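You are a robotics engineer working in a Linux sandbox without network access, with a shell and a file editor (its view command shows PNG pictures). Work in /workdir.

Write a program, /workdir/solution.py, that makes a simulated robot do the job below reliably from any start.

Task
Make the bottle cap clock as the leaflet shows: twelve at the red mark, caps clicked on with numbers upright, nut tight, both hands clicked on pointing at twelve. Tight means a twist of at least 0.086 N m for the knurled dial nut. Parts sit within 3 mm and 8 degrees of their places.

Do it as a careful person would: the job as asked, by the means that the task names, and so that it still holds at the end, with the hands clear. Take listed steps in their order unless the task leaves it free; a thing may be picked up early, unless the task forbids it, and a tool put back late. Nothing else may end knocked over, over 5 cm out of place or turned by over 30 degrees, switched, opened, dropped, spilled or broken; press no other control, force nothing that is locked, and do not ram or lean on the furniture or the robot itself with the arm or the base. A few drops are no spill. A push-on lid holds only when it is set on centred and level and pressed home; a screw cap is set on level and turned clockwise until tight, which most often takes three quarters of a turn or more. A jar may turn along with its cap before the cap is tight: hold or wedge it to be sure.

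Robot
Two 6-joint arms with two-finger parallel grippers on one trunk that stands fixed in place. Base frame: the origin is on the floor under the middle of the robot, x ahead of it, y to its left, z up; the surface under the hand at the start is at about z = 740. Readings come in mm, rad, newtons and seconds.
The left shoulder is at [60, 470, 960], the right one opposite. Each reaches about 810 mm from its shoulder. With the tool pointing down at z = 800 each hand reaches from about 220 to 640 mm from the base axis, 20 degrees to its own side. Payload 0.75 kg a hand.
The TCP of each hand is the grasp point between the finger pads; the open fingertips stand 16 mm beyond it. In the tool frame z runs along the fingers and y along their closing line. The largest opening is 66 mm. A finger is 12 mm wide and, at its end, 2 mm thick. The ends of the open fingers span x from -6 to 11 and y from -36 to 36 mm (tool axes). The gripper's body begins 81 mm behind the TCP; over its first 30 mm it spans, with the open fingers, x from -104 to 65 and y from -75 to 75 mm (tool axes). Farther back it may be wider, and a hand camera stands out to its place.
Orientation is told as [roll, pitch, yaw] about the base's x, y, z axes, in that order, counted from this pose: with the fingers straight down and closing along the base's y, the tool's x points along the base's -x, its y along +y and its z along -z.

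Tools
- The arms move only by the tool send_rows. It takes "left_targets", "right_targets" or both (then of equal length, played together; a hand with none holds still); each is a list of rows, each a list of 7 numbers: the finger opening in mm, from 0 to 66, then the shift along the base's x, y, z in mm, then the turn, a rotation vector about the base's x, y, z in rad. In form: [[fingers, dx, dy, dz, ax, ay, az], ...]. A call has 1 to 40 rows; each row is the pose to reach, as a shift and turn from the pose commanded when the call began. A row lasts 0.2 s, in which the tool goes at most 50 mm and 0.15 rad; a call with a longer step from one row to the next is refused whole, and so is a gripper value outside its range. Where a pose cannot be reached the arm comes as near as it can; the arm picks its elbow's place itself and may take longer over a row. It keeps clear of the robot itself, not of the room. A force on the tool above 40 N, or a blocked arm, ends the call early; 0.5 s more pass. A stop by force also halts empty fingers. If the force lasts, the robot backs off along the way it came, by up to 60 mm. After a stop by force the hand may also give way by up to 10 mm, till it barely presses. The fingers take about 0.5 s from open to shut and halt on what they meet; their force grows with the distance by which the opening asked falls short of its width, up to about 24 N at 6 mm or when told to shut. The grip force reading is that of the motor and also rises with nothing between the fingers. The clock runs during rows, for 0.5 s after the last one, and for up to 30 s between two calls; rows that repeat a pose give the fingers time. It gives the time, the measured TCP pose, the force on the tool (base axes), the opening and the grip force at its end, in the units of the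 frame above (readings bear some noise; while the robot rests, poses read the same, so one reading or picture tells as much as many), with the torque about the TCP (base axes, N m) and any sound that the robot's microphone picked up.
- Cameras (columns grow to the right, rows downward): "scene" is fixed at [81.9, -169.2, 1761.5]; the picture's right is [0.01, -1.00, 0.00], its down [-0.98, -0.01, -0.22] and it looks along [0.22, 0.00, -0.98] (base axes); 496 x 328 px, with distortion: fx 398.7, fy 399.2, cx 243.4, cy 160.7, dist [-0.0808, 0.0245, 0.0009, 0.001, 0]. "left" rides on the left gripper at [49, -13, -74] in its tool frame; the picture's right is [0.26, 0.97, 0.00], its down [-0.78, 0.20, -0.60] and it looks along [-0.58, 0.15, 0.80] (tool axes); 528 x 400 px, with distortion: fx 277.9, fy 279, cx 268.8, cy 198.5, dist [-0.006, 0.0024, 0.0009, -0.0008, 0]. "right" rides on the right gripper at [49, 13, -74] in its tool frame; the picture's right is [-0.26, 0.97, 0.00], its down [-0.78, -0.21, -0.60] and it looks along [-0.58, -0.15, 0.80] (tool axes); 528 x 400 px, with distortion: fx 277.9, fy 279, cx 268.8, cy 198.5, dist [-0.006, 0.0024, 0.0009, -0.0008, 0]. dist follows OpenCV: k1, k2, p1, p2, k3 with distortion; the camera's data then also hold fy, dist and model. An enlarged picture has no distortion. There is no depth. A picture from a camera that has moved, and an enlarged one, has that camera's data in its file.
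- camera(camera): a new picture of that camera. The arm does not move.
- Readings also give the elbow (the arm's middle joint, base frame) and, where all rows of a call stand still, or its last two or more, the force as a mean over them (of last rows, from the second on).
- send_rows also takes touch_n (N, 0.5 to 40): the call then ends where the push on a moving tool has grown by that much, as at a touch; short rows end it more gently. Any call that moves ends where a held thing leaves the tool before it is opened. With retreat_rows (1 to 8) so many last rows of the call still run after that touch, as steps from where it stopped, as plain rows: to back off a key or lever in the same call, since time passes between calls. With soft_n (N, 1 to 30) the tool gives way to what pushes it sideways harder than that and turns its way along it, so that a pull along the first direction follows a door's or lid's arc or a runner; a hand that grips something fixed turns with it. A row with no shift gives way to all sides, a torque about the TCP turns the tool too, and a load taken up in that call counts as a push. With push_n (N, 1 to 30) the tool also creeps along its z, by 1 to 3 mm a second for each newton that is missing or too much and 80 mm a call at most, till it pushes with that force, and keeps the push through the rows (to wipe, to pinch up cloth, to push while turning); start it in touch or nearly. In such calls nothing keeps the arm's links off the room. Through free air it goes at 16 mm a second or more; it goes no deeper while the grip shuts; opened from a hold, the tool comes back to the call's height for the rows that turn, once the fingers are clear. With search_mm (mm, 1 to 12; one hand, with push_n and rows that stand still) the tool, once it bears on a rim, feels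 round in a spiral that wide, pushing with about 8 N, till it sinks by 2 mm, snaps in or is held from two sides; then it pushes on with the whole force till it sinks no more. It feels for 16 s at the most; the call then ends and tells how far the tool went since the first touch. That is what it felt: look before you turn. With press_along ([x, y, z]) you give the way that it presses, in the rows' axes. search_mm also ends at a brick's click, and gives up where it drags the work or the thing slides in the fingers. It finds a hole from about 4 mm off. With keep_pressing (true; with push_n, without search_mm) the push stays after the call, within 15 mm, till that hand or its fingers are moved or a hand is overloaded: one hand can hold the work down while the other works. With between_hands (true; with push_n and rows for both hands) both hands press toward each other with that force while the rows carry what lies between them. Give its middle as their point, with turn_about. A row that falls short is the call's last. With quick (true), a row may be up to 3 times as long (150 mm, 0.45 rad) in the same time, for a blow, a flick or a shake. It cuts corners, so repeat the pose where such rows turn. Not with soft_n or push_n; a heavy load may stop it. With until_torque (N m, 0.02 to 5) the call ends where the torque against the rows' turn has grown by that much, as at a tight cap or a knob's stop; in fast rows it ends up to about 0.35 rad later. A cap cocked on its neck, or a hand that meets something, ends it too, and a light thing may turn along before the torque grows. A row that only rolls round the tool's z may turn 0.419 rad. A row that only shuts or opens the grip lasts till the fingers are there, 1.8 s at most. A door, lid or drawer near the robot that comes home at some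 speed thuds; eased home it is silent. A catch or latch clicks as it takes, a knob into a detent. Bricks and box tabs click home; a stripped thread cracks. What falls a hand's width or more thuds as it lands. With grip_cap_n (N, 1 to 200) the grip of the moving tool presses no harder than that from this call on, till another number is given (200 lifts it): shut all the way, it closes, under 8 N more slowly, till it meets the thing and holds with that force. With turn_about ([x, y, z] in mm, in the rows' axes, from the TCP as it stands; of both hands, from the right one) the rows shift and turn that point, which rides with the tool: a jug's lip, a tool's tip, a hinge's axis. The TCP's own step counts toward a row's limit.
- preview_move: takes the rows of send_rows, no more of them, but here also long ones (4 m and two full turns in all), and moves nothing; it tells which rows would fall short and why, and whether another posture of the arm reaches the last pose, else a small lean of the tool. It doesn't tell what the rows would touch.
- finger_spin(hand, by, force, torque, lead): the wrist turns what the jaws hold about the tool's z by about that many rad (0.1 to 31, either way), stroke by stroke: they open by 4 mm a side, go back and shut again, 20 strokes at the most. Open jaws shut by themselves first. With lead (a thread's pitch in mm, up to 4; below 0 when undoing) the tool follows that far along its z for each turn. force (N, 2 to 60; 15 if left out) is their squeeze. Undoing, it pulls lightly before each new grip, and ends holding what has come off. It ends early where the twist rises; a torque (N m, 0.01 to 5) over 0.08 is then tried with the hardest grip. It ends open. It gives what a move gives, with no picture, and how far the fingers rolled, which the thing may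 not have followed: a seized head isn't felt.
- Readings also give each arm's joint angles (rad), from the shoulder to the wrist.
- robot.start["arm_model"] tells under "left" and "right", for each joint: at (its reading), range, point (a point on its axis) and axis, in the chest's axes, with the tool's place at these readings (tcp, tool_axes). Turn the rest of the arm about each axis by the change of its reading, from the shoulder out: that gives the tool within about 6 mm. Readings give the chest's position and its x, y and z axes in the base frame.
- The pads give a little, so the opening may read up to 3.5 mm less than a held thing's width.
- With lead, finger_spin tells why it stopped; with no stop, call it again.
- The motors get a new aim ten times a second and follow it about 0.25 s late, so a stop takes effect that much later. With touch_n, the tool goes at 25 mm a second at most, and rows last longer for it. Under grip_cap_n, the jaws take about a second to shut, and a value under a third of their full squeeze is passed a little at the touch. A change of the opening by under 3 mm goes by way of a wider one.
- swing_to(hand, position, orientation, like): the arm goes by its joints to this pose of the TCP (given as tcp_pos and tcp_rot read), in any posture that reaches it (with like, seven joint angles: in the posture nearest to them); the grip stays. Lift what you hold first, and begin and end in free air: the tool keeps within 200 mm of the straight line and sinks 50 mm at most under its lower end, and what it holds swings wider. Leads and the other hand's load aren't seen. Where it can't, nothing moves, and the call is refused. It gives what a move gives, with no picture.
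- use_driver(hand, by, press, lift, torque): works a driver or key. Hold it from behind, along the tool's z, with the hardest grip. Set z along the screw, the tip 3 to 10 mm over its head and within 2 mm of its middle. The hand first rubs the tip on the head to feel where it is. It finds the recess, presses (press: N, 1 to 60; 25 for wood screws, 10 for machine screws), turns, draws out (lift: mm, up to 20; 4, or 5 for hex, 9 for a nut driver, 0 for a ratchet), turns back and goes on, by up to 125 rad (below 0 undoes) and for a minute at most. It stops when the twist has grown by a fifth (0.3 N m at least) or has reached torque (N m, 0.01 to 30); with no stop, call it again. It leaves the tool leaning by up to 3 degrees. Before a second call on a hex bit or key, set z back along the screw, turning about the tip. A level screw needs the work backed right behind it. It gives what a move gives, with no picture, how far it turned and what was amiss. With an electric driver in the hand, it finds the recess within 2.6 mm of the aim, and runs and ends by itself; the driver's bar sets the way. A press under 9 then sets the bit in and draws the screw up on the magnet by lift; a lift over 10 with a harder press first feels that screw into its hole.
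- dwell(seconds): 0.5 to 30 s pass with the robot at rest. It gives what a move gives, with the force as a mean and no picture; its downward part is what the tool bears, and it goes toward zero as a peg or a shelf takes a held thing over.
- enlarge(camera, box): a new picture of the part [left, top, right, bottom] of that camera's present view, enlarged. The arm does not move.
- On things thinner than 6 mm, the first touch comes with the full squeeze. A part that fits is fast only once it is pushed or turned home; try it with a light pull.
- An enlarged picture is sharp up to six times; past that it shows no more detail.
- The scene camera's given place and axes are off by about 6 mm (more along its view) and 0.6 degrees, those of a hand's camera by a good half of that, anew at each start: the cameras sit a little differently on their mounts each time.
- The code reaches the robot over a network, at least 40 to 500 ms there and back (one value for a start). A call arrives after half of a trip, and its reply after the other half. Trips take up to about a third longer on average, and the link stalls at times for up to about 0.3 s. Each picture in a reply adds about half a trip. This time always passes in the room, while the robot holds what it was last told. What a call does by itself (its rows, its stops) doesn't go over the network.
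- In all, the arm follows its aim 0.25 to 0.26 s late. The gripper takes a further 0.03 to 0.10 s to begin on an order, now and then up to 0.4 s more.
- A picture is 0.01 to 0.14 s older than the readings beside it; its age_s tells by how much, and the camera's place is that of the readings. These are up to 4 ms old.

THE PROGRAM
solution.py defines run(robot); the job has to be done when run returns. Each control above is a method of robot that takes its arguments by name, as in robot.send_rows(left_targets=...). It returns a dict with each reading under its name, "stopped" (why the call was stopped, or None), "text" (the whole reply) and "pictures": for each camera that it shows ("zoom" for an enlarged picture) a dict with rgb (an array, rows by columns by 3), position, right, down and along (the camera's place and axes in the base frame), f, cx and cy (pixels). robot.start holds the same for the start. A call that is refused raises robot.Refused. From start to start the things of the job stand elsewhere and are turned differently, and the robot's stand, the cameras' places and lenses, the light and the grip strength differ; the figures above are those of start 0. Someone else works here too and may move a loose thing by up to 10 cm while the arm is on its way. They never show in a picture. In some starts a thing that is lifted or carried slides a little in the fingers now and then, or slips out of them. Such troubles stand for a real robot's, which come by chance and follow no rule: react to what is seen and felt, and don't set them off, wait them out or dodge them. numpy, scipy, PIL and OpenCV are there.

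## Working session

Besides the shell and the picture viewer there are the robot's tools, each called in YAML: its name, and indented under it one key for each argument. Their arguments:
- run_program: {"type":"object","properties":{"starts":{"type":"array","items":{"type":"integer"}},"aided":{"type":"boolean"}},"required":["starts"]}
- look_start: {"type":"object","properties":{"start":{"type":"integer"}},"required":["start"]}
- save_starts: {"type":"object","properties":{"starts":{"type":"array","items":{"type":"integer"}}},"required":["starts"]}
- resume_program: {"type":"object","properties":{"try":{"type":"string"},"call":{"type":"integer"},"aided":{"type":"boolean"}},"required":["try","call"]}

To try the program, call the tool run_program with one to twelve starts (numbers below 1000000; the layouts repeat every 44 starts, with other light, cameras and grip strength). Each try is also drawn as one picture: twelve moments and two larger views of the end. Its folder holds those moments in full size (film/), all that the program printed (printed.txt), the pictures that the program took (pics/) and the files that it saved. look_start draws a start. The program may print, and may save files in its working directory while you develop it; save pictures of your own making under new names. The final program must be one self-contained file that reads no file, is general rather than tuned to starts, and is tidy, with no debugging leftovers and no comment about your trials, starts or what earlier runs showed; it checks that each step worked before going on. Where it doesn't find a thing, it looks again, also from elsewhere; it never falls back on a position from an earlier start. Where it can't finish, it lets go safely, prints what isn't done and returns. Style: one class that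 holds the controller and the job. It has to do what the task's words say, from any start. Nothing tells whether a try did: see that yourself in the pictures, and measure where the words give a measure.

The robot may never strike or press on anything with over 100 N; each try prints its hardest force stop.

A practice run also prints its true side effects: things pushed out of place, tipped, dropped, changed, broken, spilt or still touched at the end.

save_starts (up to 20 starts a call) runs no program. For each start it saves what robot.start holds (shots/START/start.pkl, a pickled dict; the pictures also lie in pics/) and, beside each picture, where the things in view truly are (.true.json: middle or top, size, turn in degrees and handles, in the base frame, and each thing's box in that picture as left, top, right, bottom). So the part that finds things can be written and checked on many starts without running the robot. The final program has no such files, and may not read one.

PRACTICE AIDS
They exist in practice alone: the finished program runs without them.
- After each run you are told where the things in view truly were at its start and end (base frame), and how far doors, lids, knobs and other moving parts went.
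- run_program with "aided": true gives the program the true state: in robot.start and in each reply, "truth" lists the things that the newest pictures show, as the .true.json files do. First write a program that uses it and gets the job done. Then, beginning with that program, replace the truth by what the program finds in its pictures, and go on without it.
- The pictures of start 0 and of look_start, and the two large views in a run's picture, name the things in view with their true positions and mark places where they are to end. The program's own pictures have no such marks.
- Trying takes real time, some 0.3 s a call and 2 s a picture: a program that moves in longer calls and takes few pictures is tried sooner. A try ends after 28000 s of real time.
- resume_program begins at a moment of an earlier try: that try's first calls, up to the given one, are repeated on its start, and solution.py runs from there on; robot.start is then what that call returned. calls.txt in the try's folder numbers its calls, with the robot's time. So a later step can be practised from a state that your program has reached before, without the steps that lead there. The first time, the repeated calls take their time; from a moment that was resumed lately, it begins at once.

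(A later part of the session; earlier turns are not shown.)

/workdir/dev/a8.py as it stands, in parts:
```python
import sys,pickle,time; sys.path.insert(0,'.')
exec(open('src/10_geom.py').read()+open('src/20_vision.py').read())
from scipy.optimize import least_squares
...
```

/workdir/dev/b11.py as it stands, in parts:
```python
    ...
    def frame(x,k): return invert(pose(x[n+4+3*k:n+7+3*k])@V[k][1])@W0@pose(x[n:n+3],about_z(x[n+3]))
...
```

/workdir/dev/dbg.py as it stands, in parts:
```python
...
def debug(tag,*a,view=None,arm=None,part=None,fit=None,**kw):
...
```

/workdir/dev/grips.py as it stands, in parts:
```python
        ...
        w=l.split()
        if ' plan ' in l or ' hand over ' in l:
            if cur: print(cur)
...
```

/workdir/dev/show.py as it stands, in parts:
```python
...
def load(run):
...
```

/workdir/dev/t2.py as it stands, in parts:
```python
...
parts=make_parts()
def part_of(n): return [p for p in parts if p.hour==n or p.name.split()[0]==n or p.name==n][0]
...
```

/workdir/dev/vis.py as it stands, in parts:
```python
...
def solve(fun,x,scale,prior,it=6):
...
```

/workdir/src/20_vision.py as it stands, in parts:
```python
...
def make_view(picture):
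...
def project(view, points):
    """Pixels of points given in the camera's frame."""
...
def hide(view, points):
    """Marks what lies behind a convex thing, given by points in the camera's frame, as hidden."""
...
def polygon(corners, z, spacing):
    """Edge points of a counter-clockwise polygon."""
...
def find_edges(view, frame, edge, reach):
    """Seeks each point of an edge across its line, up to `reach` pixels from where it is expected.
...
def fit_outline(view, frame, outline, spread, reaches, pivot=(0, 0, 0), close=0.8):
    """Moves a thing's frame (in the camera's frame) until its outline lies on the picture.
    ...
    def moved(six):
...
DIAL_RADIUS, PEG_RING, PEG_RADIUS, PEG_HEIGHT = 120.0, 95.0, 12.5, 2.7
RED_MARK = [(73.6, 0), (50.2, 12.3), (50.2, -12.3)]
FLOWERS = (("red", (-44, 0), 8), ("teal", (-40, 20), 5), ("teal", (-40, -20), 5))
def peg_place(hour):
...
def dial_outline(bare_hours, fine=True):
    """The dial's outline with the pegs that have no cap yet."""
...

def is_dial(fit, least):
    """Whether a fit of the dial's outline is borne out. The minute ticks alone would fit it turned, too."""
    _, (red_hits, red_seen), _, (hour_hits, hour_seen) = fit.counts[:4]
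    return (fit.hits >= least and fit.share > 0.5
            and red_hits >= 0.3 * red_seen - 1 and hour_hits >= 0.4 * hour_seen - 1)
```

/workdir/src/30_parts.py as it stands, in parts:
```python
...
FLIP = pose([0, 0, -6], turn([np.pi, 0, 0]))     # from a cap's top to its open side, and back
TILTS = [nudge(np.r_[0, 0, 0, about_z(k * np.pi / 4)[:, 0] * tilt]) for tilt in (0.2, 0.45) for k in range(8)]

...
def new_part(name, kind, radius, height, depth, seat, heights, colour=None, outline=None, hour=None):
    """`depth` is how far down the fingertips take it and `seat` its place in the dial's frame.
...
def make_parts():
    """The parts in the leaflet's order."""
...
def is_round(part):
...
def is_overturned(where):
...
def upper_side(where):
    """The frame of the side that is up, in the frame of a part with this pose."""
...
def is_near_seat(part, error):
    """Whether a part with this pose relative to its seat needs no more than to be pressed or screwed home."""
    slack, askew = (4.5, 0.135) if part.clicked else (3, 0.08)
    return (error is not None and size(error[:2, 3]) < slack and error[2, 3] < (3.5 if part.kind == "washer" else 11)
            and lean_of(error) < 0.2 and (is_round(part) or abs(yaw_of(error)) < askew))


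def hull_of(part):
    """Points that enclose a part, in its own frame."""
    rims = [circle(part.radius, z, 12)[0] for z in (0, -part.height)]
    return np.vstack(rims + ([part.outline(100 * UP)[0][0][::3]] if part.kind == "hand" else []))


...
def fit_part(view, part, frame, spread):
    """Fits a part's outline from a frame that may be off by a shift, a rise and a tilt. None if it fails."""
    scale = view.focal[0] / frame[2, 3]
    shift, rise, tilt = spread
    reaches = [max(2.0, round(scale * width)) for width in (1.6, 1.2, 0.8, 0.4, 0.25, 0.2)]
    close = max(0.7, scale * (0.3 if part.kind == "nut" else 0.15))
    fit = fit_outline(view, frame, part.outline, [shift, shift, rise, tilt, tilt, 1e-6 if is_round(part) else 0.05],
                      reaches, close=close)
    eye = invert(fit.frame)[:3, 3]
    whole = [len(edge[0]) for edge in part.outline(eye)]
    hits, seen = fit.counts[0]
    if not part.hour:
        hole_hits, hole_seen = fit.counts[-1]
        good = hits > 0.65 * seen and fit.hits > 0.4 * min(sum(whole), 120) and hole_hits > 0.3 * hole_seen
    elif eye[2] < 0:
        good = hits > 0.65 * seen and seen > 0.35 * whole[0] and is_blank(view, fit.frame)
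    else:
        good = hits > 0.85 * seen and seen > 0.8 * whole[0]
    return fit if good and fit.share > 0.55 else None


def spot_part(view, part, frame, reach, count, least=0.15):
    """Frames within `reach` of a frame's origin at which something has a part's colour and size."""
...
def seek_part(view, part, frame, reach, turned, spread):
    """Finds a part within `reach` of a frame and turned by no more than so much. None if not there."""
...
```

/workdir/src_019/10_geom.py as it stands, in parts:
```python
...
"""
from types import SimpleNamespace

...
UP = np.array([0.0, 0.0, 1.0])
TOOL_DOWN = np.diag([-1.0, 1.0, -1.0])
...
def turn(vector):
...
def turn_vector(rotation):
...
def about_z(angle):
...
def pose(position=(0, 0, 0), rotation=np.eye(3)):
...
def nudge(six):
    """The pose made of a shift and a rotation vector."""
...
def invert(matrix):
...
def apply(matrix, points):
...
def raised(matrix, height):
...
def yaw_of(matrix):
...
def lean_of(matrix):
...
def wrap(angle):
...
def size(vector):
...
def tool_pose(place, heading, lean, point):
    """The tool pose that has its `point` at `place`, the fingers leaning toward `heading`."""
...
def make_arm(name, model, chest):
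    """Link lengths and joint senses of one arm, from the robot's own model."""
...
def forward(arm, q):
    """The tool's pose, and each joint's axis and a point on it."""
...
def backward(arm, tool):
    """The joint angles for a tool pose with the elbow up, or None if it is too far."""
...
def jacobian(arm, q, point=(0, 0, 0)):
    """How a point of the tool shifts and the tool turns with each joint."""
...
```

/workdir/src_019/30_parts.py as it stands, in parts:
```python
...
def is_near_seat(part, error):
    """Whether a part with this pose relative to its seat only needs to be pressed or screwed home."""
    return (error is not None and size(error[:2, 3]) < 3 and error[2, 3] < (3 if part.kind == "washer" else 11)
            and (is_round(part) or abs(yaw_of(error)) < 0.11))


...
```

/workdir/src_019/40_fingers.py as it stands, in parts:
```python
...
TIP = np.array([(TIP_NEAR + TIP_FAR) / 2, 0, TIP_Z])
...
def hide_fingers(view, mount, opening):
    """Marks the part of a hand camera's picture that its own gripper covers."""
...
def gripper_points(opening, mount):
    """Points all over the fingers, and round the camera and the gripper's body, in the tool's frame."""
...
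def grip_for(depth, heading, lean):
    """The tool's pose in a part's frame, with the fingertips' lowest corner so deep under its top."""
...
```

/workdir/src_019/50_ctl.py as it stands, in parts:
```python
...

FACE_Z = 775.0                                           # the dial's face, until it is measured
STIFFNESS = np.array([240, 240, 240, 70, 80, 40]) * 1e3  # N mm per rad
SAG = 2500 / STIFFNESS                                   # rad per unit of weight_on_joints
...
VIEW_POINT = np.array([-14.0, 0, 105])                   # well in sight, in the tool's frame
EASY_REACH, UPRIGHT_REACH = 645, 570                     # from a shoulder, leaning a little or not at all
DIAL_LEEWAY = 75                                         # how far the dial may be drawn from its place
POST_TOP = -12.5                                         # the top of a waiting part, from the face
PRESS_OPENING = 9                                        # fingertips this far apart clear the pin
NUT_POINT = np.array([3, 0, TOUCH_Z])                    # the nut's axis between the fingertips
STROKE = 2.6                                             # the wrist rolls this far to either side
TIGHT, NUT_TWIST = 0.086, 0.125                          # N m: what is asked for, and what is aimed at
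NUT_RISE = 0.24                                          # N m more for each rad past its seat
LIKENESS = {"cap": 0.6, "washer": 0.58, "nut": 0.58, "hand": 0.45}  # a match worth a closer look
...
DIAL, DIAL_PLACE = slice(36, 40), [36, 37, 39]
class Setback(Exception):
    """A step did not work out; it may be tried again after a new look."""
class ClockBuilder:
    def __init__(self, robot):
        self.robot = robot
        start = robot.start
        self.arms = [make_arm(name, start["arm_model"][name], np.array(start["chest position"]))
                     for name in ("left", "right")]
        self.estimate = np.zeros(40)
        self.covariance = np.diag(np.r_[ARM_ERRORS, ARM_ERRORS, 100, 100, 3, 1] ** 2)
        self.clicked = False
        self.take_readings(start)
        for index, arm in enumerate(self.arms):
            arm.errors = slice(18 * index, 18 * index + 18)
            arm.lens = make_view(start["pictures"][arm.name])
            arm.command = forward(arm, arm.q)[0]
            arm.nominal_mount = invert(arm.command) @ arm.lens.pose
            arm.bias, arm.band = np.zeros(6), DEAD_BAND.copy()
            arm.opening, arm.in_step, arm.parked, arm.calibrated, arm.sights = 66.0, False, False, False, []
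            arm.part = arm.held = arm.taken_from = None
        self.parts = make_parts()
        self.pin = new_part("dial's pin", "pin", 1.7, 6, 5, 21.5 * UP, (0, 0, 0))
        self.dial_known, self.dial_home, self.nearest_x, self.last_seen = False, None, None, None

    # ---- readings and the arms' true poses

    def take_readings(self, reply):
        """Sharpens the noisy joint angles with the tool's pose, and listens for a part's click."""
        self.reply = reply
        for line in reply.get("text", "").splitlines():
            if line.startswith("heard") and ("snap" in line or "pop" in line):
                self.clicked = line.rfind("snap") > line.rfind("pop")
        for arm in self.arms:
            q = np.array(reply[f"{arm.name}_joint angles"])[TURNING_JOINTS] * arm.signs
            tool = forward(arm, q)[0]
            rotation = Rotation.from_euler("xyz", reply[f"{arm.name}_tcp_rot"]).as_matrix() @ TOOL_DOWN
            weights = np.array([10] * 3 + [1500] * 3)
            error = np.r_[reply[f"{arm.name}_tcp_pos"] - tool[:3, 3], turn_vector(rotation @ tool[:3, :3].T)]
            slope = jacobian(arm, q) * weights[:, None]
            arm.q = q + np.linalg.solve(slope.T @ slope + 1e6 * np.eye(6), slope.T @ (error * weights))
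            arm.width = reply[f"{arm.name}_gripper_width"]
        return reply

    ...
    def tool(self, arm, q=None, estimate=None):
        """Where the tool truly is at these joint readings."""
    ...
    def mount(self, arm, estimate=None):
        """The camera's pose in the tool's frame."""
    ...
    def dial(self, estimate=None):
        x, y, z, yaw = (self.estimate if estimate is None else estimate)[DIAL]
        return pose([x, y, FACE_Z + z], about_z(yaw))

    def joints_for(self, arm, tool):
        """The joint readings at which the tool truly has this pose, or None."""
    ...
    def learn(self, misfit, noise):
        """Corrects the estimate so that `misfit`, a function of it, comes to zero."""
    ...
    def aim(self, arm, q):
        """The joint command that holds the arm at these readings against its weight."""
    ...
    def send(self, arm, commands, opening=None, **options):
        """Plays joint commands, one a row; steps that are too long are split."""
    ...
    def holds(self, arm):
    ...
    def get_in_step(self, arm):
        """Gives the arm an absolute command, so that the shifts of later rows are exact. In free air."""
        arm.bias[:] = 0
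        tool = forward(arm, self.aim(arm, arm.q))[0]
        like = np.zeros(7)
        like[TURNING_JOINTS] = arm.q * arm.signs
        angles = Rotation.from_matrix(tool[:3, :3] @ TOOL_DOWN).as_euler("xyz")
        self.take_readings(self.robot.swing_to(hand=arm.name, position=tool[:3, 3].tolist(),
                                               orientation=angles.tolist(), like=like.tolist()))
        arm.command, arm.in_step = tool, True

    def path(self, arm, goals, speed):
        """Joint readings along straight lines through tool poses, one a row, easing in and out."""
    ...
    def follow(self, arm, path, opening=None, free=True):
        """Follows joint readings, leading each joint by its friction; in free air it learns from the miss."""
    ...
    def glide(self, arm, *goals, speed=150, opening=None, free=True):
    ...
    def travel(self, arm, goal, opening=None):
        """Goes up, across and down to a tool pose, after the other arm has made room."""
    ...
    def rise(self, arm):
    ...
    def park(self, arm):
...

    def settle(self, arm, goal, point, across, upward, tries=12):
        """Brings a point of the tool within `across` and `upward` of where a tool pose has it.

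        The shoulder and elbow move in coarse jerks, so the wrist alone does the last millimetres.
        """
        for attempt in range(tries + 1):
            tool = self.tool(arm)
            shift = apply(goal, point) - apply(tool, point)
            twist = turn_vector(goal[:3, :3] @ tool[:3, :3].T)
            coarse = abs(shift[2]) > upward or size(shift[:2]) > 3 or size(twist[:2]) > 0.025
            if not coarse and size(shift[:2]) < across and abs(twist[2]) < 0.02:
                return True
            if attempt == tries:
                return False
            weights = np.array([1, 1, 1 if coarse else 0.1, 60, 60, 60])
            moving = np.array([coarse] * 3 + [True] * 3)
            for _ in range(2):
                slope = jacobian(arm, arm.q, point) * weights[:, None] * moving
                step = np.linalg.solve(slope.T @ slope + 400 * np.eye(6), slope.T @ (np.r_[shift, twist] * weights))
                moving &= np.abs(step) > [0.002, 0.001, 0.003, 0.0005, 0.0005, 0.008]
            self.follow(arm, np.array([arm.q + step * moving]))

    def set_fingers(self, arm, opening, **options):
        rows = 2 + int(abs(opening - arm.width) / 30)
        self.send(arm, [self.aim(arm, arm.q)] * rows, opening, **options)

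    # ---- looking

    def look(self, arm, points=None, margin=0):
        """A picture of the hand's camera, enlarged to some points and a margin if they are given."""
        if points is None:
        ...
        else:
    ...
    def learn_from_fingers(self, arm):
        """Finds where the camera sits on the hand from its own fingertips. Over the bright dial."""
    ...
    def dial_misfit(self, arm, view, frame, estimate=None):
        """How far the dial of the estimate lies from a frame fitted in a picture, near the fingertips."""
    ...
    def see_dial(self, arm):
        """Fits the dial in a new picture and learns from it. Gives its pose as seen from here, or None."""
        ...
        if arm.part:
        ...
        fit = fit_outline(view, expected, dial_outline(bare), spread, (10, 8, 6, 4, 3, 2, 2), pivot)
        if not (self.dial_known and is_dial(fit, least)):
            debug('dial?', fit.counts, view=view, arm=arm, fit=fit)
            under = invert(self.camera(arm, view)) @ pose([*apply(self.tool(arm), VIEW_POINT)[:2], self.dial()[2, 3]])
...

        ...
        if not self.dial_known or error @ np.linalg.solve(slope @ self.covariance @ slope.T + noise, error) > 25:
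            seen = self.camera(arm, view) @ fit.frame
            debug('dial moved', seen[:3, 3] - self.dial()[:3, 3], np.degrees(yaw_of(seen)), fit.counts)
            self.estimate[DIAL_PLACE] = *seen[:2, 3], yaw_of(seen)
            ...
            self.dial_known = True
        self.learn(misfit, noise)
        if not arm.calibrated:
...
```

```bash
cd /workdir && cat > dev/t7.py <<'E'
import sys; sys.path.insert(0,'dev')
from show import *
import glob,json,os
def pic_of(run,n):
    for f in glob.glob(f'runs/{run}/pics/{n:03d}_*.json'):
        if 'zoom' in f: return None
        p=json.load(open(f)); p['rgb']=cv2.imread(f[:-4]+'png')[...,::-1]; return p
for run in sys.argv[1:]:
    tot=0; rej=0; al=0; alacc=0; log=load(run); lo=[]
    marks=[(int(l.split()[1][1:]),l.split('=====')[1].strip()) for l in open(f'runs/{run}/trace.txt') if '=====' in l]
    for e in log:
        if e['tag']!='part': continue
        pic=pic_of(run,e['n'])
        if pic is None or size(np.array(pic['position'])-e['pic']['position'])>0.5: continue
        v=make_view(pic); hide_fingers(v,e['mount'],e['width'])
        part=part_of(e['name'])
        if e['width']<33: hide(v,apply(invert(e['C'])@e['expected'],1.1*hull_of(part)))
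        k=sum(n<e['n'] for n,_ in marks); bare=[p.hour for p in parts[max(k-1,0):12]]
        F=invert(e['C'])@e['D']; piv=apply(invert(F)@invert(e['mount']),TIP)
        if size(piv[:2])>130 or k==0: continue
        fit=fit_outline(v,F,dial_outline(bare),[4,4,.5,.004,.004,.03],(10,8,6,4,3,2,2),piv)
        old=fit.hits>=30 and fit.share>.5
        tot+=1
        if not is_dial(fit,30): rej+=1; print(' true rejected',run,e['n'],e['name'],old,fit.counts)
        else: lo.append([h/max(s,1) if s>5 else 1 for h,s in fit.counts[:5]])
        for d in (6,-12,18,30):
            f2=fit_outline(v,fit.frame@pose(rotation=about_z(np.radians(d))),dial_outline(bare),[4,4,.5,.004,.004,.03],(10,8,6,4,3,2,2),piv)
            err=abs(yaw_of(invert(fit.frame)@f2.frame)); al+=1
            if err>0.04 and is_dial(f2,30): alacc+=1; print(' alias accepted',e['n'],e['name'],d,round(np.degrees(err),1),f2.counts)
    print(run,tot,rej,al,alacc,np.percentile(lo,[0,10,50],axis=0))
E
time python3 dev/t7.py 019_start4 019_start32 019_start20 019_start16 2>&1 | cut -c1-170 | awk '/alias/{n++; if(n>30) next} {print}'
```

```text
Traceback (most recent call last):
  File "/workdir/dev/t7.py", line 30, in <module>
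    print(run,tot,rej,al,alacc,np.percentile(lo,[0,10,50],axis=0))
                               ~~~~~~~~~~~~~^^^^^^^^^^^^^^^^^^^^^
IndexError: index -1 is out of bounds for axis 0 with size 0
real	0m1.402s
user	0m1.442s
sys	0m0.126s
```

```bash
cd /workdir && python3 - <<'E'
s=open('dev/t7.py').read()
s=s.replace('''def pic_of(run,n):
    for f in glob.glob(f'runs/{run}/pics/{n:03d}_*.json'):
        if 'zoom' in f: return None
        p=json.load(open(f)); p['rgb']=cv2.imread(f[:-4]+'png')[...,::-1]; return p
''','''def pic_of(run,pos):
    for f in glob.glob(f'runs/{run}/pics/*t.json'):
        p=json.load(open(f))
        if size(np.array(p['position'])-pos)<0.3:
            p['rgb']=cv2.imread(f[:-4]+'png')[...,::-1]; return p
''').replace("pic_of(run,e['n'])","pic_of(run,e['pic']['position'])")
open('dev/t7.py','w').write(s)
E
time python3 dev/t7.py 019_start4 019_start32 019_start20 019_start16 2>&1 | cut -c1-170 | awk '/alias/{n++; if(n>30) next} {print}'
```

```text
 true rejected 019_start4 112 cap 12 True [(18, 19), (0, 12), (18, 24), (6, 6), (4, 4), (21, 36)]
 true rejected 019_start4 128 cap 12 True [(32, 32), (0, 10), (22, 24), (5, 5), (2, 2), (36, 66)]
 true rejected 019_start4 142 cap 12 True [(37, 41), (2, 11), (23, 23), (3, 3), (3, 3), (41, 60)]
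 alias accepted 163 cap 1 30 30.3 [(22, 22), (0, 0), (28, 30), (6, 9), (4, 6), (16, 40)]
 true rejected 019_start4 167 cap 1 True [(18, 20), (0, 6), (24, 24), (6, 6), (4, 4), (15, 23)]
 alias accepted 167 cap 1 30 29.9 [(18, 20), (0, 0), (24, 26), (6, 6), (4, 5), (14, 44)]
 alias accepted 177 cap 1 30 29.9 [(34, 36), (0, 0), (26, 26), (6, 6), (4, 5), (24, 63)]
 alias accepted 194 cap 1 30 30.0 [(22, 29), (0, 0), (15, 15), (6, 6), (4, 4), (12, 32)]
 alias accepted 209 cap 2 30 30.0 [(16, 16), (0, 0), (27, 27), (5, 6), (4, 4), (13, 39)]
 alias accepted 215 cap 2 30 30.0 [(15, 15), (0, 0), (25, 26), (5, 6), (4, 4), (10, 36)]
 alias accepted 226 cap 2 30 30.1 [(33, 34), (0, 0), (21, 21), (6, 6), (4, 4), (20, 62)]
 alias accepted 238 cap 2 30 30.0 [(29, 29), (0, 0), (26, 26), (8, 8), (4, 4), (30, 60)]
 alias accepted 259 cap 3 30 30.0 [(13, 19), (0, 0), (34, 34), (9, 9), (5, 5), (8, 13)]
 alias accepted 263 cap 3 30 30.1 [(10, 16), (0, 0), (33, 33), (9, 9), (6, 6), (8, 16)]
 alias accepted 275 cap 3 30 30.0 [(20, 25), (0, 0), (32, 32), (9, 9), (6, 6), (6, 31)]
 alias accepted 286 cap 3 30 30.0 [(29, 37), (0, 0), (25, 25), (6, 6), (3, 4), (16, 60)]
 alias accepted 334 cap 4 30 30.0 [(18, 20), (0, 0), (32, 32), (9, 9), (5, 5), (6, 10)]
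 alias accepted 336 cap 4 30 30.0 [(18, 20), (0, 0), (32, 32), (9, 9), (5, 5), (6, 10)]
 alias accepted 346 cap 4 30 30.0 [(23, 26), (0, 0), (30, 30), (9, 9), (5, 5), (8, 31)]
 alias accepted 358 cap 4 30 30.0 [(27, 28), (0, 0), (26, 26), (9, 9), (4, 4), (6, 36)]
 alias accepted 407 cap 5 30 29.8 [(26, 26), (0, 0), (12, 12), (6, 6), (0, 4), (3, 20)]
 alias accepted 422 cap 5 30 29.9 [(33, 33), (0, 0), (12, 12), (6, 6), (1, 4), (3, 42)]
 alias accepted 434 cap 5 30 29.7 [(37, 37), (0, 0), (13, 13), (6, 6), (1, 4), (3, 49)]
 alias accepted 460 cap 6 30 30.0 [(17, 18), (0, 0), (33, 33), (9, 9), (5, 5), (10, 17)]
 alias accepted 464 cap 6 30 30.0 [(21, 21), (0, 0), (15, 15), (6, 6), (5, 5), (8, 13)]
 alias accepted 484 cap 6 30 30.0 [(28, 28), (0, 0), (34, 34), (9, 9), (5, 5), (11, 35)]
 alias accepted 497 cap 6 30 30.0 [(41, 44), (0, 0), (44, 44), (13, 13), (4, 8), (5, 51)]
 alias accepted 511 cap 7 30 30.0 [(14, 25), (0, 0), (9, 9), (4, 4), (0, 2), (12, 18)]
 alias accepted 514 cap 7 30 29.9 [(13, 25), (0, 0), (10, 10), (3, 3), (1, 2), (12, 18)]
 alias accepted 531 cap 7 30 29.9 [(22, 35), (0, 0), (9, 10), (3, 3), (2, 2), (22, 46)]
 alias accepted 545 cap 7 30 30.0 [(28, 49), (0, 0), (68, 68), (18, 18), (11, 12), (33, 71)]
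 alias accepted 565 cap 8 30 30.0 [(25, 30), (0, 0), (37, 37), (9, 9), (6, 7), (45, 62)]
 alias accepted 569 cap 8 30 30.0 [(26, 29), (0, 0), (32, 32), (6, 6), (5, 5), (40, 56)]
 alias accepted 581 cap 8 30 30.0 [(35, 37), (0, 0), (50, 50), (13, 13), (8, 8), (43, 75)]
 true rejected 019_start4 786 washer True [(9, 16), (0, 16), (44, 44), (15, 15), (8, 8)]
019_start4 56 5 224 42 [[0.54 0.29 0.82 0.57 0.33]
 [0.65 0.7  0.96 1.   0.89]
 [0.95 1.   1.   1.   1.  ]]
 true rejected 019_start32 150 cap 12 True [(11, 19), (3, 18), (28, 28), (6, 6), (4, 4), (29, 43)]
 true rejected 019_start32 153 cap 12 True [(8, 16), (2, 20), (28, 28), (6, 6), (5, 5), (17, 32)]
 true rejected 019_start32 691 cap 10 True [(25, 34), (0, 0), (25, 27), (0, 3), (4, 4), (18, 40)]
 true rejected 019_start32 774 cap 11 True [(30, 37), (3, 20), (30, 30), (6, 6), (4, 4), (3, 20)]
 true rejected 019_start32 1050 nut True [(22, 22), (1, 8), (50, 50), (0, 15), (5, 10)]
 true rejected 019_start32 1072 hour hand True [(16, 19), (0, 0), (43, 43), (0, 15), (5, 10)]
 true rejected 019_start32 1075 hour hand True [(15, 19), (0, 0), (43, 43), (0, 15), (5, 10)]
 true rejected 019_start32 1100 hour hand True [(15, 18), (0, 0), (44, 44), (1, 15), (5, 10)]
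 true rejected 019_start32 1103 hour hand True [(14, 18), (0, 0), (43, 43), (0, 15), (5, 10)]
 true rejected 019_start32 1126 hour hand True [(16, 19), (0, 0), (43, 43), (1, 15), (5, 10)]
 true rejected 019_start32 1130 hour hand True [(17, 20), (0, 0), (46, 46), (0, 15), (5, 10)]
 true rejected 019_start32 1142 hour hand True [(24, 31), (0, 4), (52, 52), (0, 18), (5, 11)]
 true rejected 019_start32 1156 minute hand True [(21, 24), (0, 0), (47, 47), (0, 15), (5, 10)]
 true rejected 019_start32 1162 minute hand True [(14, 18), (0, 0), (43, 43), (1, 15), (5, 10)]
 true rejected 019_start32 1200 minute hand True [(14, 18), (0, 0), (43, 43), (0, 15), (5, 10)]
 true rejected 019_start32 1203 minute hand True [(15, 18), (0, 0), (45, 45), (0, 15), (5, 10)]
 true rejected 019_start32 1241 minute hand True [(16, 19), (0, 0), (43, 43), (0, 15), (5, 10)]
 true rejected 019_start32 1245 minute hand True [(16, 20), (0, 0), (46, 46), (0, 15), (5, 10)]
 true rejected 019_start32 1271 minute hand True [(20, 23), (0, 0), (46, 46), (0, 15), (5, 10)]
 true rejected 019_start32 1274 minute hand True [(13, 17), (0, 0), (44, 44), (0, 15), (5, 10)]
 true rejected 019_start32 1306 minute hand True [(19, 21), (0, 0), (46, 46), (0, 15), (5, 10)]
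 true rejected 019_start32 1310 minute hand True [(14, 18), (0, 0), (43, 43), (0, 15), (5, 10)]
 true rejected 019_start32 1330 minute hand True [(18, 21), (0, 0), (47, 47), (0, 18), (6, 12)]
 true rejected 019_start32 1334 minute hand True [(14, 18), (0, 0), (41, 41), (0, 15), (5, 11)]
 true rejected 019_start32 1361 minute hand True [(16, 19), (0, 0), (44, 44), (0, 15), (5, 10)]
 true rejected 019_start32 1366 minute hand True [(16, 19), (0, 0), (45, 45), (0, 15), (5, 10)]
 true rejected 019_start32 1389 minute hand True [(17, 20), (0, 0), (45, 45), (0, 15), (5, 10)]
 true rejected 019_start32 1393 minute hand True [(17, 21), (0, 0), (44, 44), (0, 15), (5, 10)]
 true rejected 019_start32 1420 minute hand True [(18, 21), (0, 0), (48, 48), (0, 15), (5, 10)]
 true rejected 019_start32 1423 minute hand True [(14, 18), (0, 0), (43, 43), (0, 15), (5, 10)]
019_start32 74 30 296 20 [[0.36 0.33 0.83 0.5  0.43]
 [0.64 0.7  0.93 0.64 0.87]
 [0.9  1.   1.   1.   1.  ]]
 true rejected 019_start20 208 cap 1 True [(17, 17), (2, 20), (26, 26), (6, 6), (4, 4), (15, 19)]
 true rejected 019_start20 212 cap 1 True [(17, 17), (3, 20), (24, 24), (3, 3), (2, 2), (12, 15)]
 true rejected 019_start20 222 cap 1 True [(23, 24), (0, 20), (26, 26), (6, 6), (4, 4), (14, 37)]
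 true rejected 019_start20 244 cap 2 False [(3, 100), (0, 12), (7, 88), (4, 24), (3, 16), (5, 148)]
019_start20 15 4 60 8 [[0.6  0.86 0.94 0.89 0.57]
 [0.63 0.89 0.94 1.   1.  ]
 [0.79 1.   1.   1.   1.  ]]
019_start16 23 0 92 3 [[0.67 0.3  0.94 1.   1.  ]
 [0.72 0.31 1.   1.   1.  ]
 [0.91 1.   1.   1.   1.  ]]
real	1m30.996s
user	1m30.069s
sys	0m0.764s
```

```bash
cd /workdir && cat > dev/t8.py <<'E'
import sys; sys.path.insert(0,'dev')
sys.argv=sys.argv[:1]
from t7 import *
ims=[]
for run,ns in (('019_start4',(112,142,786)),('019_start32',(150,774)),('019_start20',(208,222)),('019_start16',())):
    for e in load(run):
        if e['n'] in ns and e['tag']=='part':
            pic=pic_of(run,e['pic']['position']); v=make_view(pic); hide_fingers(v,e['mount'],e['width'])
            F=invert(e['C'])@e['D']; piv=apply(invert(F)@invert(e['mount']),TIP)
            fit=fit_outline(v,F,dial_outline([]),[4,4,.5,.004,.004,.03],(10,8,6,4,3,2,2),piv)
            ed=(*polygon(RED_MARK,0,4),'red'); px,ac,seen,found=find_edges(v,fit.frame,ed,5)
            r=((px-project(v,apply(fit.frame,ed[0])))*ac).sum(1); print(run,e['n'],np.where(found,r,np.nan).round(1), round(v.focal[0]/apply(fit.frame,[60,0,0])[2],1))
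E
python3 dev/t8.py
```

```text
019_start4 112 [1.6 1.6 1.4 1.5 1.5 1.3 nan nan nan nan nan nan nan nan 2.  2.2 2.2 2.  2.3 2.1] 3.5
019_start4 142 [1.  1.  0.8 0.8 0.9 0.7 0.8 0.4 0.5 0.4 nan nan nan nan nan nan nan nan nan 1.9] 2.3
019_start4 786 [1.2 1.2 0.9 1.  0.9 nan nan nan nan 0.9 1.1 1.  1.  1.7 1.7 1.8 1.9 1.8 2.1 2. ] 2.6
019_start32 150 [0.8 0.8 0.7 0.7 0.7 0.6 0.7 2.  2.1 2.1 2.2 2.4 nan nan 1.6 1.9 1.7 1.6 1.7 1.6] 3.5
019_start32 774 [1.1 1.  0.9 1.  1.  1.  0.9 1.2 1.2 1.2 1.2 1.2 1.2 0.8 0.8 0.8 0.9 0.8 0.9 0.9] 2.7
019_start20 208 [0.7 0.8 0.7 0.7 0.8 0.6 0.6 1.1 1.2 1.2 1.2 1.2 1.3 1.9 1.8 2.  1.8 1.8 2.  2. ] 2.9
019_start20 222 [0.8 0.8 0.7 0.7 0.8 0.6 0.7 1.4 1.4 1.4 1.4 1.4 1.3 1.8 1.7 1.9 1.6 1.7 1.7 1.8] 2.8
```

```bash
cd /workdir && python3 - <<'E'
p='src/20_vision.py'; s=open(p).read()
s=s.replace("RED_MARK = [(73.6, 0), (50.2, 12.3), (50.2, -12.3)]","RED_MARK = [(74.6, 0), (49.8, 13), (49.8, -13)]")
a=s.index('def is_dial(')
s=s[:a]+'''def is_dial(fit, least):
    """Whether a fit of the dial's outline is borne out. The minute ticks alone would fit it turned, too."""
    hour_hits, hour_seen = fit.counts[3]
    return fit.hits >= least and fit.share > 0.5 and hour_hits >= 0.4 * hour_seen - 1.5


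'''
open(p,'w').write(s)
p='src/30_parts.py'; s=open(p).read()
s=s.replace("TILTS = [nudge(np.r_[0, 0, 0, about_z(k * np.pi / 4)[:, 0] * tilt]) for tilt in (0.2, 0.45) for k in range(8)]",
"TILTS = [pose(rotation=turn(0.4 * about_z(k * np.pi / 4)[:, 0])) for k in range(8)]")
open(p,'w').write(s)
E
cat src/10_geom.py src/20_vision.py src/30_parts.py src/40_fingers.py > solution.py
python3 - <<'E'
import sys; sys.path.insert(0,'/workdir')
from solution import *
import pickle
np.set_printoptions(precision=2,suppress=True,linewidth=200)
st=pickle.load(open('shots/0/start.pkl','rb'))
arms=[make_arm(n,st['arm_model'][n],np.array(st['chest position'])) for n in('left','right')]
# meeting: cap axis (number side) toward the taker
for x,z,tilt in ((330,950,0),(330,950,0.5),(400,950,0),(400,950,0.5),(400,1000,0.8),(450,1000,0.8),(280,950,0.5),(450,950,0.5),(400,980,0.3)):
  for g,t in ((0,1),):
    G,T=arms[g],arms[t]
    R=turn([-T.side*(np.pi/2-tilt),0,0])
    print(x,z,tilt,R[:,2])
    for roll in np.arange(4)*np.pi/2:
        cap=pose([x,0,z],R@about_z(roll))
        qg=backward(G,cap@FLIP@grip_for(4.5,0,0)); qt=backward(T,cap@grip_for(8.4,np.pi/2,0.35))
        print('   ',round(roll,2),qg,qt)
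E
```

```text
330 950 0 [ 0. -1.  0.]
    0.0 [-0.75  0.51  2.01 -2.22  1.16  1.08] [ 0.79  0.72  1.93  2.42  1.55 -2.8 ]
    1.57 [-0.75  0.49  2.02 -2.22  1.16  2.65] [0.68 0.64 1.74 1.82 1.34 2.31]
    3.14 [-0.76  0.5   2.03 -2.23  1.16 -2.04] [0.79 0.37 1.94 1.86 0.76 0.85]
    4.71 [-0.75  0.51  2.02 -2.23  1.17 -0.47] [ 0.93  0.45  2.14  2.81  1.04 -1.4 ]
330 950 0.5 [ 0.   -0.88  0.48]
    0.0 [-0.8   0.84  1.86 -2.47  1.73  1.26] [ 0.78  0.43  1.98  2.1   0.96 -2.52]
    1.57 [-0.8   0.82  1.88 -2.47  1.74  2.84] [0.73 0.48 1.63 1.3  1.07 2.94]
    3.14 [-0.81  0.83  1.88 -2.48  1.74 -1.87] [0.89 0.33 1.67 0.72 0.69 1.99]
    4.71 [-0.81  0.84  1.86 -2.48  1.74 -0.3 ] [ 0.97  0.25  2.02  2.44  0.29 -1.17]
400 950 0 [ 0. -1.  0.]
    0.0 [-0.64  0.62  1.77 -2.07  1.15  0.93] [ 0.68  0.81  1.69  2.32  1.49 -2.66]
    1.57 [-0.64  0.6   1.78 -2.07  1.15  2.5 ] [0.59 0.77 1.45 1.72 1.38 2.47]
    3.14 [-0.65  0.61  1.8  -2.08  1.15 -2.2 ] [0.68 0.5  1.71 1.67 0.83 1.02]
    4.71 [-0.64  0.62  1.78 -2.08  1.16 -0.63] [ 0.79  0.54  1.95  2.61  0.98 -1.26]
400 950 0.5 [ 0.   -0.88  0.48]
    0.0 [-0.68  0.92  1.62 -2.39  1.65  1.12] [ 0.66  0.55  1.75  1.93  0.98 -2.35]
    1.57 [-0.69  0.9   1.65 -2.39  1.66  2.69] [0.63 0.65 1.33 1.21 1.19 3.05]
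    3.14 [-0.7   0.91  1.65 -2.4   1.66 -2.01] [0.77 0.48 1.43 0.7  0.83 1.96]
    4.71 [-0.69  0.93  1.63 -2.4   1.66 -0.44] [ 0.83  0.36  1.84  1.96  0.34 -0.76]
400 1000 0.8 [ 0.   -0.7   0.72]
    0.0 [-0.75  0.97  1.49 -2.58  1.84  1.08] [ 0.7   0.39  1.59  1.33  0.79 -1.72]
    1.57 [-0.75  0.96  1.52 -2.58  1.85  2.65] [ 0.69  0.64  1.01  0.83  1.36 -2.72]
    3.14 [-0.76  0.96  1.52 -2.59  1.85 -2.05] [0.84 0.57 0.99 0.29 1.28 2.37]
    4.71 [-0.76  0.98  1.49 -2.59  1.84 -0.49] [0.88 0.3  1.57 0.34 0.47 0.79]
450 1000 0.8 [ 0.   -0.7   0.72]
    0.0 [-0.68  1.06  1.27 -2.56  1.75  0.97] [ 0.63  0.52  1.38  1.25  0.87 -1.63]
    1.57 [-0.68  1.04  1.31 -2.56  1.76  2.54] [ 0.63  0.87  0.6   0.82  1.53 -2.62]
    3.14 [-0.69  1.05  1.31 -2.56  1.77 -2.16] [0.77 0.76 0.64 0.3  1.44 2.35]
    4.71 [-0.69  1.07  1.28 -2.56  1.76 -0.6 ] [0.8  0.41 1.4  0.41 0.56 0.68]
280 950 0.5 [ 0.   -0.88  0.48]
    0.0 [-0.9   0.79  2.   -2.55  1.79  1.35] [ 0.88  0.35  2.12  2.25  0.94 -2.63]
    1.57 [-0.9   0.78  2.02 -2.55  1.79  2.92] [0.81 0.38 1.8  1.37 0.99 2.88]
    3.14 [-0.91  0.79  2.02 -2.56  1.79 -1.78] [0.98 0.24 1.8  0.71 0.59 2.06]
    4.71 [-0.91  0.8   2.   -2.56  1.79 -0.21] [ 1.1   0.18  2.12  2.87  0.27 -1.53]
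450 950 0.5 [ 0.   -0.88  0.48]
    0.0 [-0.62  1.    1.41 -2.34  1.59  1.  ] [ 0.6   0.65  1.55  1.82  1.   -2.23]
    1.57 [-0.62  0.98  1.44 -2.35  1.6   2.58] [ 0.58  0.8   1.05  1.15  1.29 -3.13]
    3.14 [-0.63  0.99  1.45 -2.35  1.6  -2.12] [0.7  0.6  1.2  0.67 0.94 1.97]
    4.71 [-0.63  1.01  1.42 -2.35  1.6  -0.56] [ 0.74  0.46  1.67  1.7   0.39 -0.53]
400 980 0.3 [ 0.   -0.96  0.3 ]
    0.0 [-0.65  0.72  1.73 -2.27  1.43  1.03] [ 0.66  0.57  1.76  2.09  1.15 -2.46]
    1.57 [-0.66  0.7   1.75 -2.27  1.43  2.61] [0.61 0.63 1.39 1.41 1.24 2.86]
    3.14 [-0.67  0.7   1.76 -2.28  1.43 -2.09] [0.73 0.42 1.53 1.01 0.78 1.69]
    4.71 [-0.66  0.72  1.74 -2.28  1.43 -0.52] [ 0.8   0.34  1.89  2.28  0.52 -1.  ]
```

```bash
cd /workdir && python3 - <<'E'
import pickle,glob,collections
import numpy as np
d=collections.defaultdict(list)
for f in glob.glob('runs/01[3-9]*/log.pkl')+glob.glob('runs/020*/log.pkl'):
    try: log=pickle.load(open(f,'rb'))
    except Exception as e: continue
    for e in log:
        if e.get('counts') and e.get('name') and not str(e['name']).startswith('cap'):
            d[e['name']].append((e['counts'][-1],f[5:17],e['n'],e['expected'][2,3] if 'expected' in e else 0))
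for k,v in d.items():
    v.sort(key=lambda x:x[0][0]/max(x[0][1],1)); print(k,len(v),[(a,b,c,round(z)) for a,b,c,z in v[:8]], v[len(v)//2][0])
E
```

```text
washer 37 [((9, 24), '019_start4/l', 786, 777), ((13, 24), '015_start2/l', 178, 780), ((13, 24), '019_start32/', 809, 780), ((18, 24), '019_start32/', 60, 765), ((19, 24), '019_start4/l', 762, 801), ((20, 24), '015_start2/l', 160, 804), ((20, 24), '020_start4/l', 65, 762), ((21, 24), '014_start32/', 61, 765)] (22, 24)
hour hand 60 [((8, 20), '015_start2/l', 298, 794), ((8, 20), '019_start16/', 83, 764), ((9, 20), '020_start10/', 79, 764), ((10, 20), '015_start2/l', 344, 794), ((10, 20), '019_start32/', 1142, 793), ((10, 20), '019_start4/l', 79, 762), ((10, 20), '014_start16/', 111, 764), ((10, 20), '019_start11/', 94, 764)] (13, 20)
minute hand 49 [((9, 20), '017_start2/l', 549, 800), ((9, 20), '019_start4/l', 1060, 796), ((10, 20), '017_start2/l', 530, 808), ((11, 20), '020_start4/l', 83, 762), ((12, 20), '013_start16/', 348, 806), ((12, 20), '020_start5/l', 108, 764), ((14, 20), '013_start16/', 337, 764), ((14, 20), '017_start2/l', 533, 808)] (20, 20)
nut 74 [((14, 30), '015_start2/l', 212, 793), ((15, 30), '015_start2/l', 216, 792), ((15, 30), '019_start4/l', 856, 786), ((18, 30), '015_start2/l', 230, 789), ((19, 30), '019_start32/', 838, 791), ((19, 30), '019_start11/', 80, 764), ((20, 30), '019_start4/l', 874, 786), ((21, 30), '017_start2/l', 342, 787)] (26, 30)
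```

```bash
cd /workdir && python3 - <<'E'
p='src/30_parts.py'; s=open(p).read()
s=s.replace('''        hole_hits, hole_seen = fit.counts[-1]
        good = hits > 0.65 * seen and fit.hits > 0.4 * min(sum(whole), 120) and hole_hits > 0.3 * hole_seen
''','''        has_hole = part.kind != "nut" or fit.counts[-1][0] > 0.3 * fit.counts[-1][1]
        good = hits > 0.65 * seen and fit.hits > 0.4 * min(sum(whole), 120) and has_hole
''')
s=s.replace('(3.5 if part.kind == "washer" else 11)','(3 if part.kind == "washer" else 11)')
s=s.replace('''    slack, askew = (4.5, 0.135) if part.clicked else (3, 0.08)
''','''    slack, askew = (4.5, 0.135) if part.clicked or part.kind == "nut" else (3, 0.08)
''')
s=s.replace('''def hull_of(part):''','''def is_fast(part, error):
    """Whether a part with this pose relative to its seat is home."""
    return is_near_seat(part, error) and (error[2, 3] < 3 if is_round(part) else part.clicked)


def hull_of(part):''')
open(p,'w').write(s)

p='src/50_ctl.py'; s=open(p).read()
def rep(a,b):
    global s
    assert s.count(a)==1,(s.count(a),a)
    s=s.replace(a,b)
rep('''FACE_Z = 775.0                                           # the dial's face, until it is measured
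''','''FIRST_LOOK = (440, -50, 775)                             # where the dial's face is looked for first
''')
rep('''POST_TOP = -12.5                                         # the top of a waiting part, from the face
''','''STAND_GAP = 125                                          # from its middle to what its feet must not meet
MAT, POST_TOP = -26, -12.5                               # the mat and a waiting part's top, from the face
MEETING = (400, 0, 960)                                  # where one hand passes a cap to the other
''')
rep('''        self.estimate = np.zeros(40)
''','''        self.estimate = np.r_[np.zeros(36), FIRST_LOOK, 0]
''')
rep('''        self.clicked = False
        self.take_readings(start)
''','''        self.parts = make_parts()
        self.pin = new_part("dial's pin", "pin", 1.7, 6, 5, 21.5 * UP, (0, 0, 0))
        self.in_work, self.surveys = self.parts[0], 0
        self.dial_known, self.dial_home, self.nearest_x = False, None, None
        self.take_readings(start)
''')
a=s.index('''        self.parts = make_parts()
        self.pin = new_part("dial's pin", "pin", 1.7, 6, 5, 21.5 * UP, (0, 0, 0))
        self.dial_known, self.dial_home, self.nearest_x, self.last_seen'''); b=s.index('    # ---- readings and')
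s=s[:a]+'\n'+s[b:]
rep('self.clicked = line.rfind','self.in_work.clicked = line.rfind')
rep('return pose([x, y, FACE_Z + z], about_z(yaw))','return pose([x, y, z], about_z(yaw))')
rep('''        self.take_readings(self.robot.swing_to(hand=arm.name, position=tool[:3, 3].tolist(),
                                               orientation=angles.tolist(), like=like.tolist()))
        arm.command, arm.in_step = tool, True
''','''        with suppress(self.robot.Refused):
            self.take_readings(self.robot.swing_to(hand=arm.name, position=tool[:3, 3].tolist(),
                                                   orientation=angles.tolist(), like=like.tolist()))
            arm.command, arm.in_step = tool, True
''')
a=s.index('    def settle('); b=s.index('    # ---- looking')
s=s[:a]+'''    def settle(self, arm, goal, point, across, upward, axes=np.eye(3)):
        """Brings a point of the tool within `across` and `upward` of where a tool pose has it, as far as may be.

        The shoulder and elbow move in coarse jerks, so the wrist alone does the last millimetres.
        """
        into_axes = np.kron(np.eye(2), axes.T)
        for _ in range(12):
            twist = turn_vector(goal[:3, :3] @ self.tool(arm)[:3, :3].T)
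            error = into_axes @ np.r_[-self.gap(arm, goal, point), twist]
            coarse = abs(error[2]) > upward or size(error[:2]) > 3 or size(error[3:5]) > 0.025
            if not coarse and size(error[:2]) < across and abs(error[5]) < 0.02:
                return
            weights = np.array([1, 1, 1 if coarse else 0.1, 60, 60, 60])
            moving = np.array([coarse] * 3 + [True] * 3)
            for _ in range(2):
                slope = into_axes @ jacobian(arm, arm.q, point) * weights[:, None] * moving
                step = np.linalg.solve(slope.T @ slope + 400 * np.eye(6), slope.T @ (error * weights))
                moving &= np.abs(step) > [0.002, 0.001, 0.003, 0.0005, 0.0005, 0.008]
            self.follow(arm, np.array([arm.q + step * moving]))
        debug('  unsettled', self.gap(arm, goal, point))

    def gap(self, arm, goal, point):
        """How far a point of the tool is from where a tool pose has it."""
        return apply(self.tool(arm), point) - apply(goal, point)

    def set_fingers(self, arm, opening, down=0):
        """Opens or shuts the fingers, bearing down with a force meanwhile."""
        rows = 3 + int(abs(opening - arm.width) / 45)
        self.send(arm, [self.aim(arm, arm.q) + self.load(arm, -down * UP, TIP)] * rows, opening)

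'''+s[b:]
a=s.index('            seen = self.camera(arm, view) @ fit.frame\n'); b=s.index('        self.learn(misfit, noise)')
s=s[:a]+'''            debug('dial moved', (self.camera(arm, view) @ fit.frame)[:3, 3] - self.dial()[:3, 3], np.degrees(yaw_of(self.camera(arm, view) @ fit.frame)), fit.counts)
            self.shift_dial(self.camera(arm, view) @ fit.frame)
            self.dial_known = True
'''+s[b:]
s+='''
    def shift_dial(self, where):
        """Takes a new pose of the dial into the estimate, together with the loose parts that lie on it."""
        before = self.dial()
        riding = [part for part in self.parts if part.pose is not None and self.is_on_dial(part.pose)]
        self.estimate[DIAL_PLACE] = *where[:2, 3], yaw_of(where)
        self.covariance[DIAL_PLACE, DIAL_PLACE] += 100 ** 2, 100 ** 2, 1
        for part in riding:
            part.pose = self.dial() @ invert(before) @ part.pose

    def is_on_dial(self, where):
        offset = where[:3, 3] - self.dial()[:3, 3]
        return size(offset[:2]) < DIAL_RADIUS and offset[2] > -5

'''
rep('''        if not (self.dial_known and is_dial(fit, least)):
''','''        if not (self.dial_known and is_dial(fit, least)):
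''')
open(p,'w').write(s)
p='src/10_geom.py'; s=open(p).read()
rep('from types import','from contextlib import suppress\nfrom types import')
open(p,'w').write(s)
E
cat > src/60_job.py <<'E'
    # ---- finding the dial and the parts

    def go_to_view(self, place, turn_by=0, arms=None):
        """Takes the arm that is most at ease to where it overlooks a place. None if neither can."""
        views = []
        for arm in arms or self.arms:
            away = place - arm.shoulder
            for lean in (-0.3, -0.1, 0.1, 0.3):
                goal = tool_pose(place, np.arctan2(away[1], away[0]) + turn_by * (lean < 0.2), lean, VIEW_POINT)
                views.append((self.strain(arm, goal), lean + size(away) / 1000, goal, arm))
        strain, _, goal, arm = min(views, key=lambda view: view[0] + view[1])
        if strain > 1:
            return None
        self.travel(arm, goal, opening=None if arm.part else 66)
        return arm

    def find_dial(self, arms=None):
        """Seeks the dial afresh: where it was, and then all over the table. Gives the arm that has seen it."""
        self.dial_known, last = False, self.dial()[:3, 3]
        spots = [np.array([x, y, last[2]]) for x in (330, 440, 540) for y in (-300, -170, -50, 70, 200)]
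        for spot in [last] + sorted(spots, key=lambda spot: size(spot - last)):
            for turn_by in (0, 1):
                arm = self.go_to_view(spot, turn_by, arms)
                if arm and self.see_dial(arm) is not None:
                    return arm
        raise Setback("the dial is nowhere to be seen")

    def calibrate(self, arm):
        """Learns an arm's errors from pictures of the dial in many postures."""
        before = self.estimate.copy(), self.covariance.copy()
        for _ in range(4):
            self.estimate, self.covariance = before[0].copy(), before[1].copy()
            arm.sights, fingers_seen = [], 0
            self.find_dial([arm])
            away = (self.dial()[:3, 3] - arm.shoulder) * [1, 1, 0]
            heading = np.arctan2(away[1], away[0])
            for turn_by, lean, back, height in ((0, 0, 30, 90), (-1.3, 0, 20, 80), (1.3, 0, 20, 80), (0, 0.5, 50, 70),
                                                (0.6, 0.5, 40, 60), (-0.6, 0.5, 40, 60), (2.2 * arm.side, 0, 40, 70),
                                                (0, -0.2, 70, 70), (0, 0.2, 0, 60), (0, 0, 30, 45)):
                goals = [tool_pose(self.dial()[:3, 3] - away / size(away) * (back + more) + UP * height,
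                                   heading + turn_by, lean, TIP) for more in range(0, 100, 20)]
                goal = next((goal for goal in goals if self.strain(arm, goal) < 1), None)
                if goal is not None:
                    self.travel(arm, goal, opening=40)
                    if turn_by == 0 and lean == 0 or not fingers_seen:
                        fingers_seen += self.learn_from_fingers(arm)
                    self.see_dial(arm)
            misfits = [size(self.dial_misfit(arm, *sight)[:3]) for sight in arm.sights]
            debug('calibrated', arm.name, fingers_seen, np.round(misfits, 1), self.estimate[DIAL])
            if fingers_seen and len(misfits) >= 6 and max(misfits) < 2:
                arm.calibrated, arm.sights = True, []
                return
        raise Setback(f"the {arm.name} arm's pictures of the dial do not agree")

    def survey(self, parts, near=None):
        """Looks over the table, nearest to a place first, until it has seen these parts. Each time from another side."""
        middle, turn_by = self.dial()[:3, 3], (0, 1.2, -1.2)[self.surveys % 3]
        views = [(middle + [x, y, POST_TOP], turn_by) for xs in ((-5, -75), (60, -130))
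                 for y in (240, -230, -310, 320, 130, -130, 0) for x in xs]
        if near is not None:
            views.sort(key=lambda view: size(view[0][:2] - near[:2]))
            views[:0] = [(np.array([*near[:2], middle[2]]), angle) for angle in (0, 1.2, -1.2)]
        for spot, angle in views:
            if arm := self.go_to_view(spot, angle):
                self.identify(arm, spot)
                debug('survey', arm.name, spot, [part.name for part in parts if part.pose is None])
            if all(part.pose is not None for part in parts):
                return
        self.surveys += 1

    def identify(self, arm, spot):
        """Enlarges whatever looks like a missing part in the hand's picture, and notes the parts it finds."""
        view = self.look(arm)
        debug(None, view=view, arm=arm)
        camera, dial = self.camera(arm, view), self.dial()[:3, 3]
        missing = [part for part in self.parts if not part.done and part.pose is None]
        for (kind, colour), one in {(part.kind, part.colour): part for part in missing}.items():
            alike = [part for part in self.parts if not part.done and (part.kind, part.colour) == (kind, colour)]
            least = LIKENESS[kind] - 0.12 * (one.lost_at is not None)
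            for on_dial in (False, True):
                level = pose([*spot[:2], dial[2] + (one.height if on_dial else POST_TOP)])
                for frame in spot_part(view, one, invert(camera) @ level, 170, 8, least):
                    guess = camera @ frame
                    past_rim = size(guess[:2, 3] - dial[:2]) - DIAL_RADIUS
                    if (past_rim < 5 if on_dial else past_rim > -15) and any(
                            part.pose is None for part in alike) and not self.is_taken(guess, colour):
                        self.read_part(arm, alike, guess)

    def is_taken(self, guess, colour):
        """Whether a part of this colour is known to lie at a place."""
        places = [self.place_of(part) for part in self.parts if part.colour == colour and (part.hour or not part.done)]
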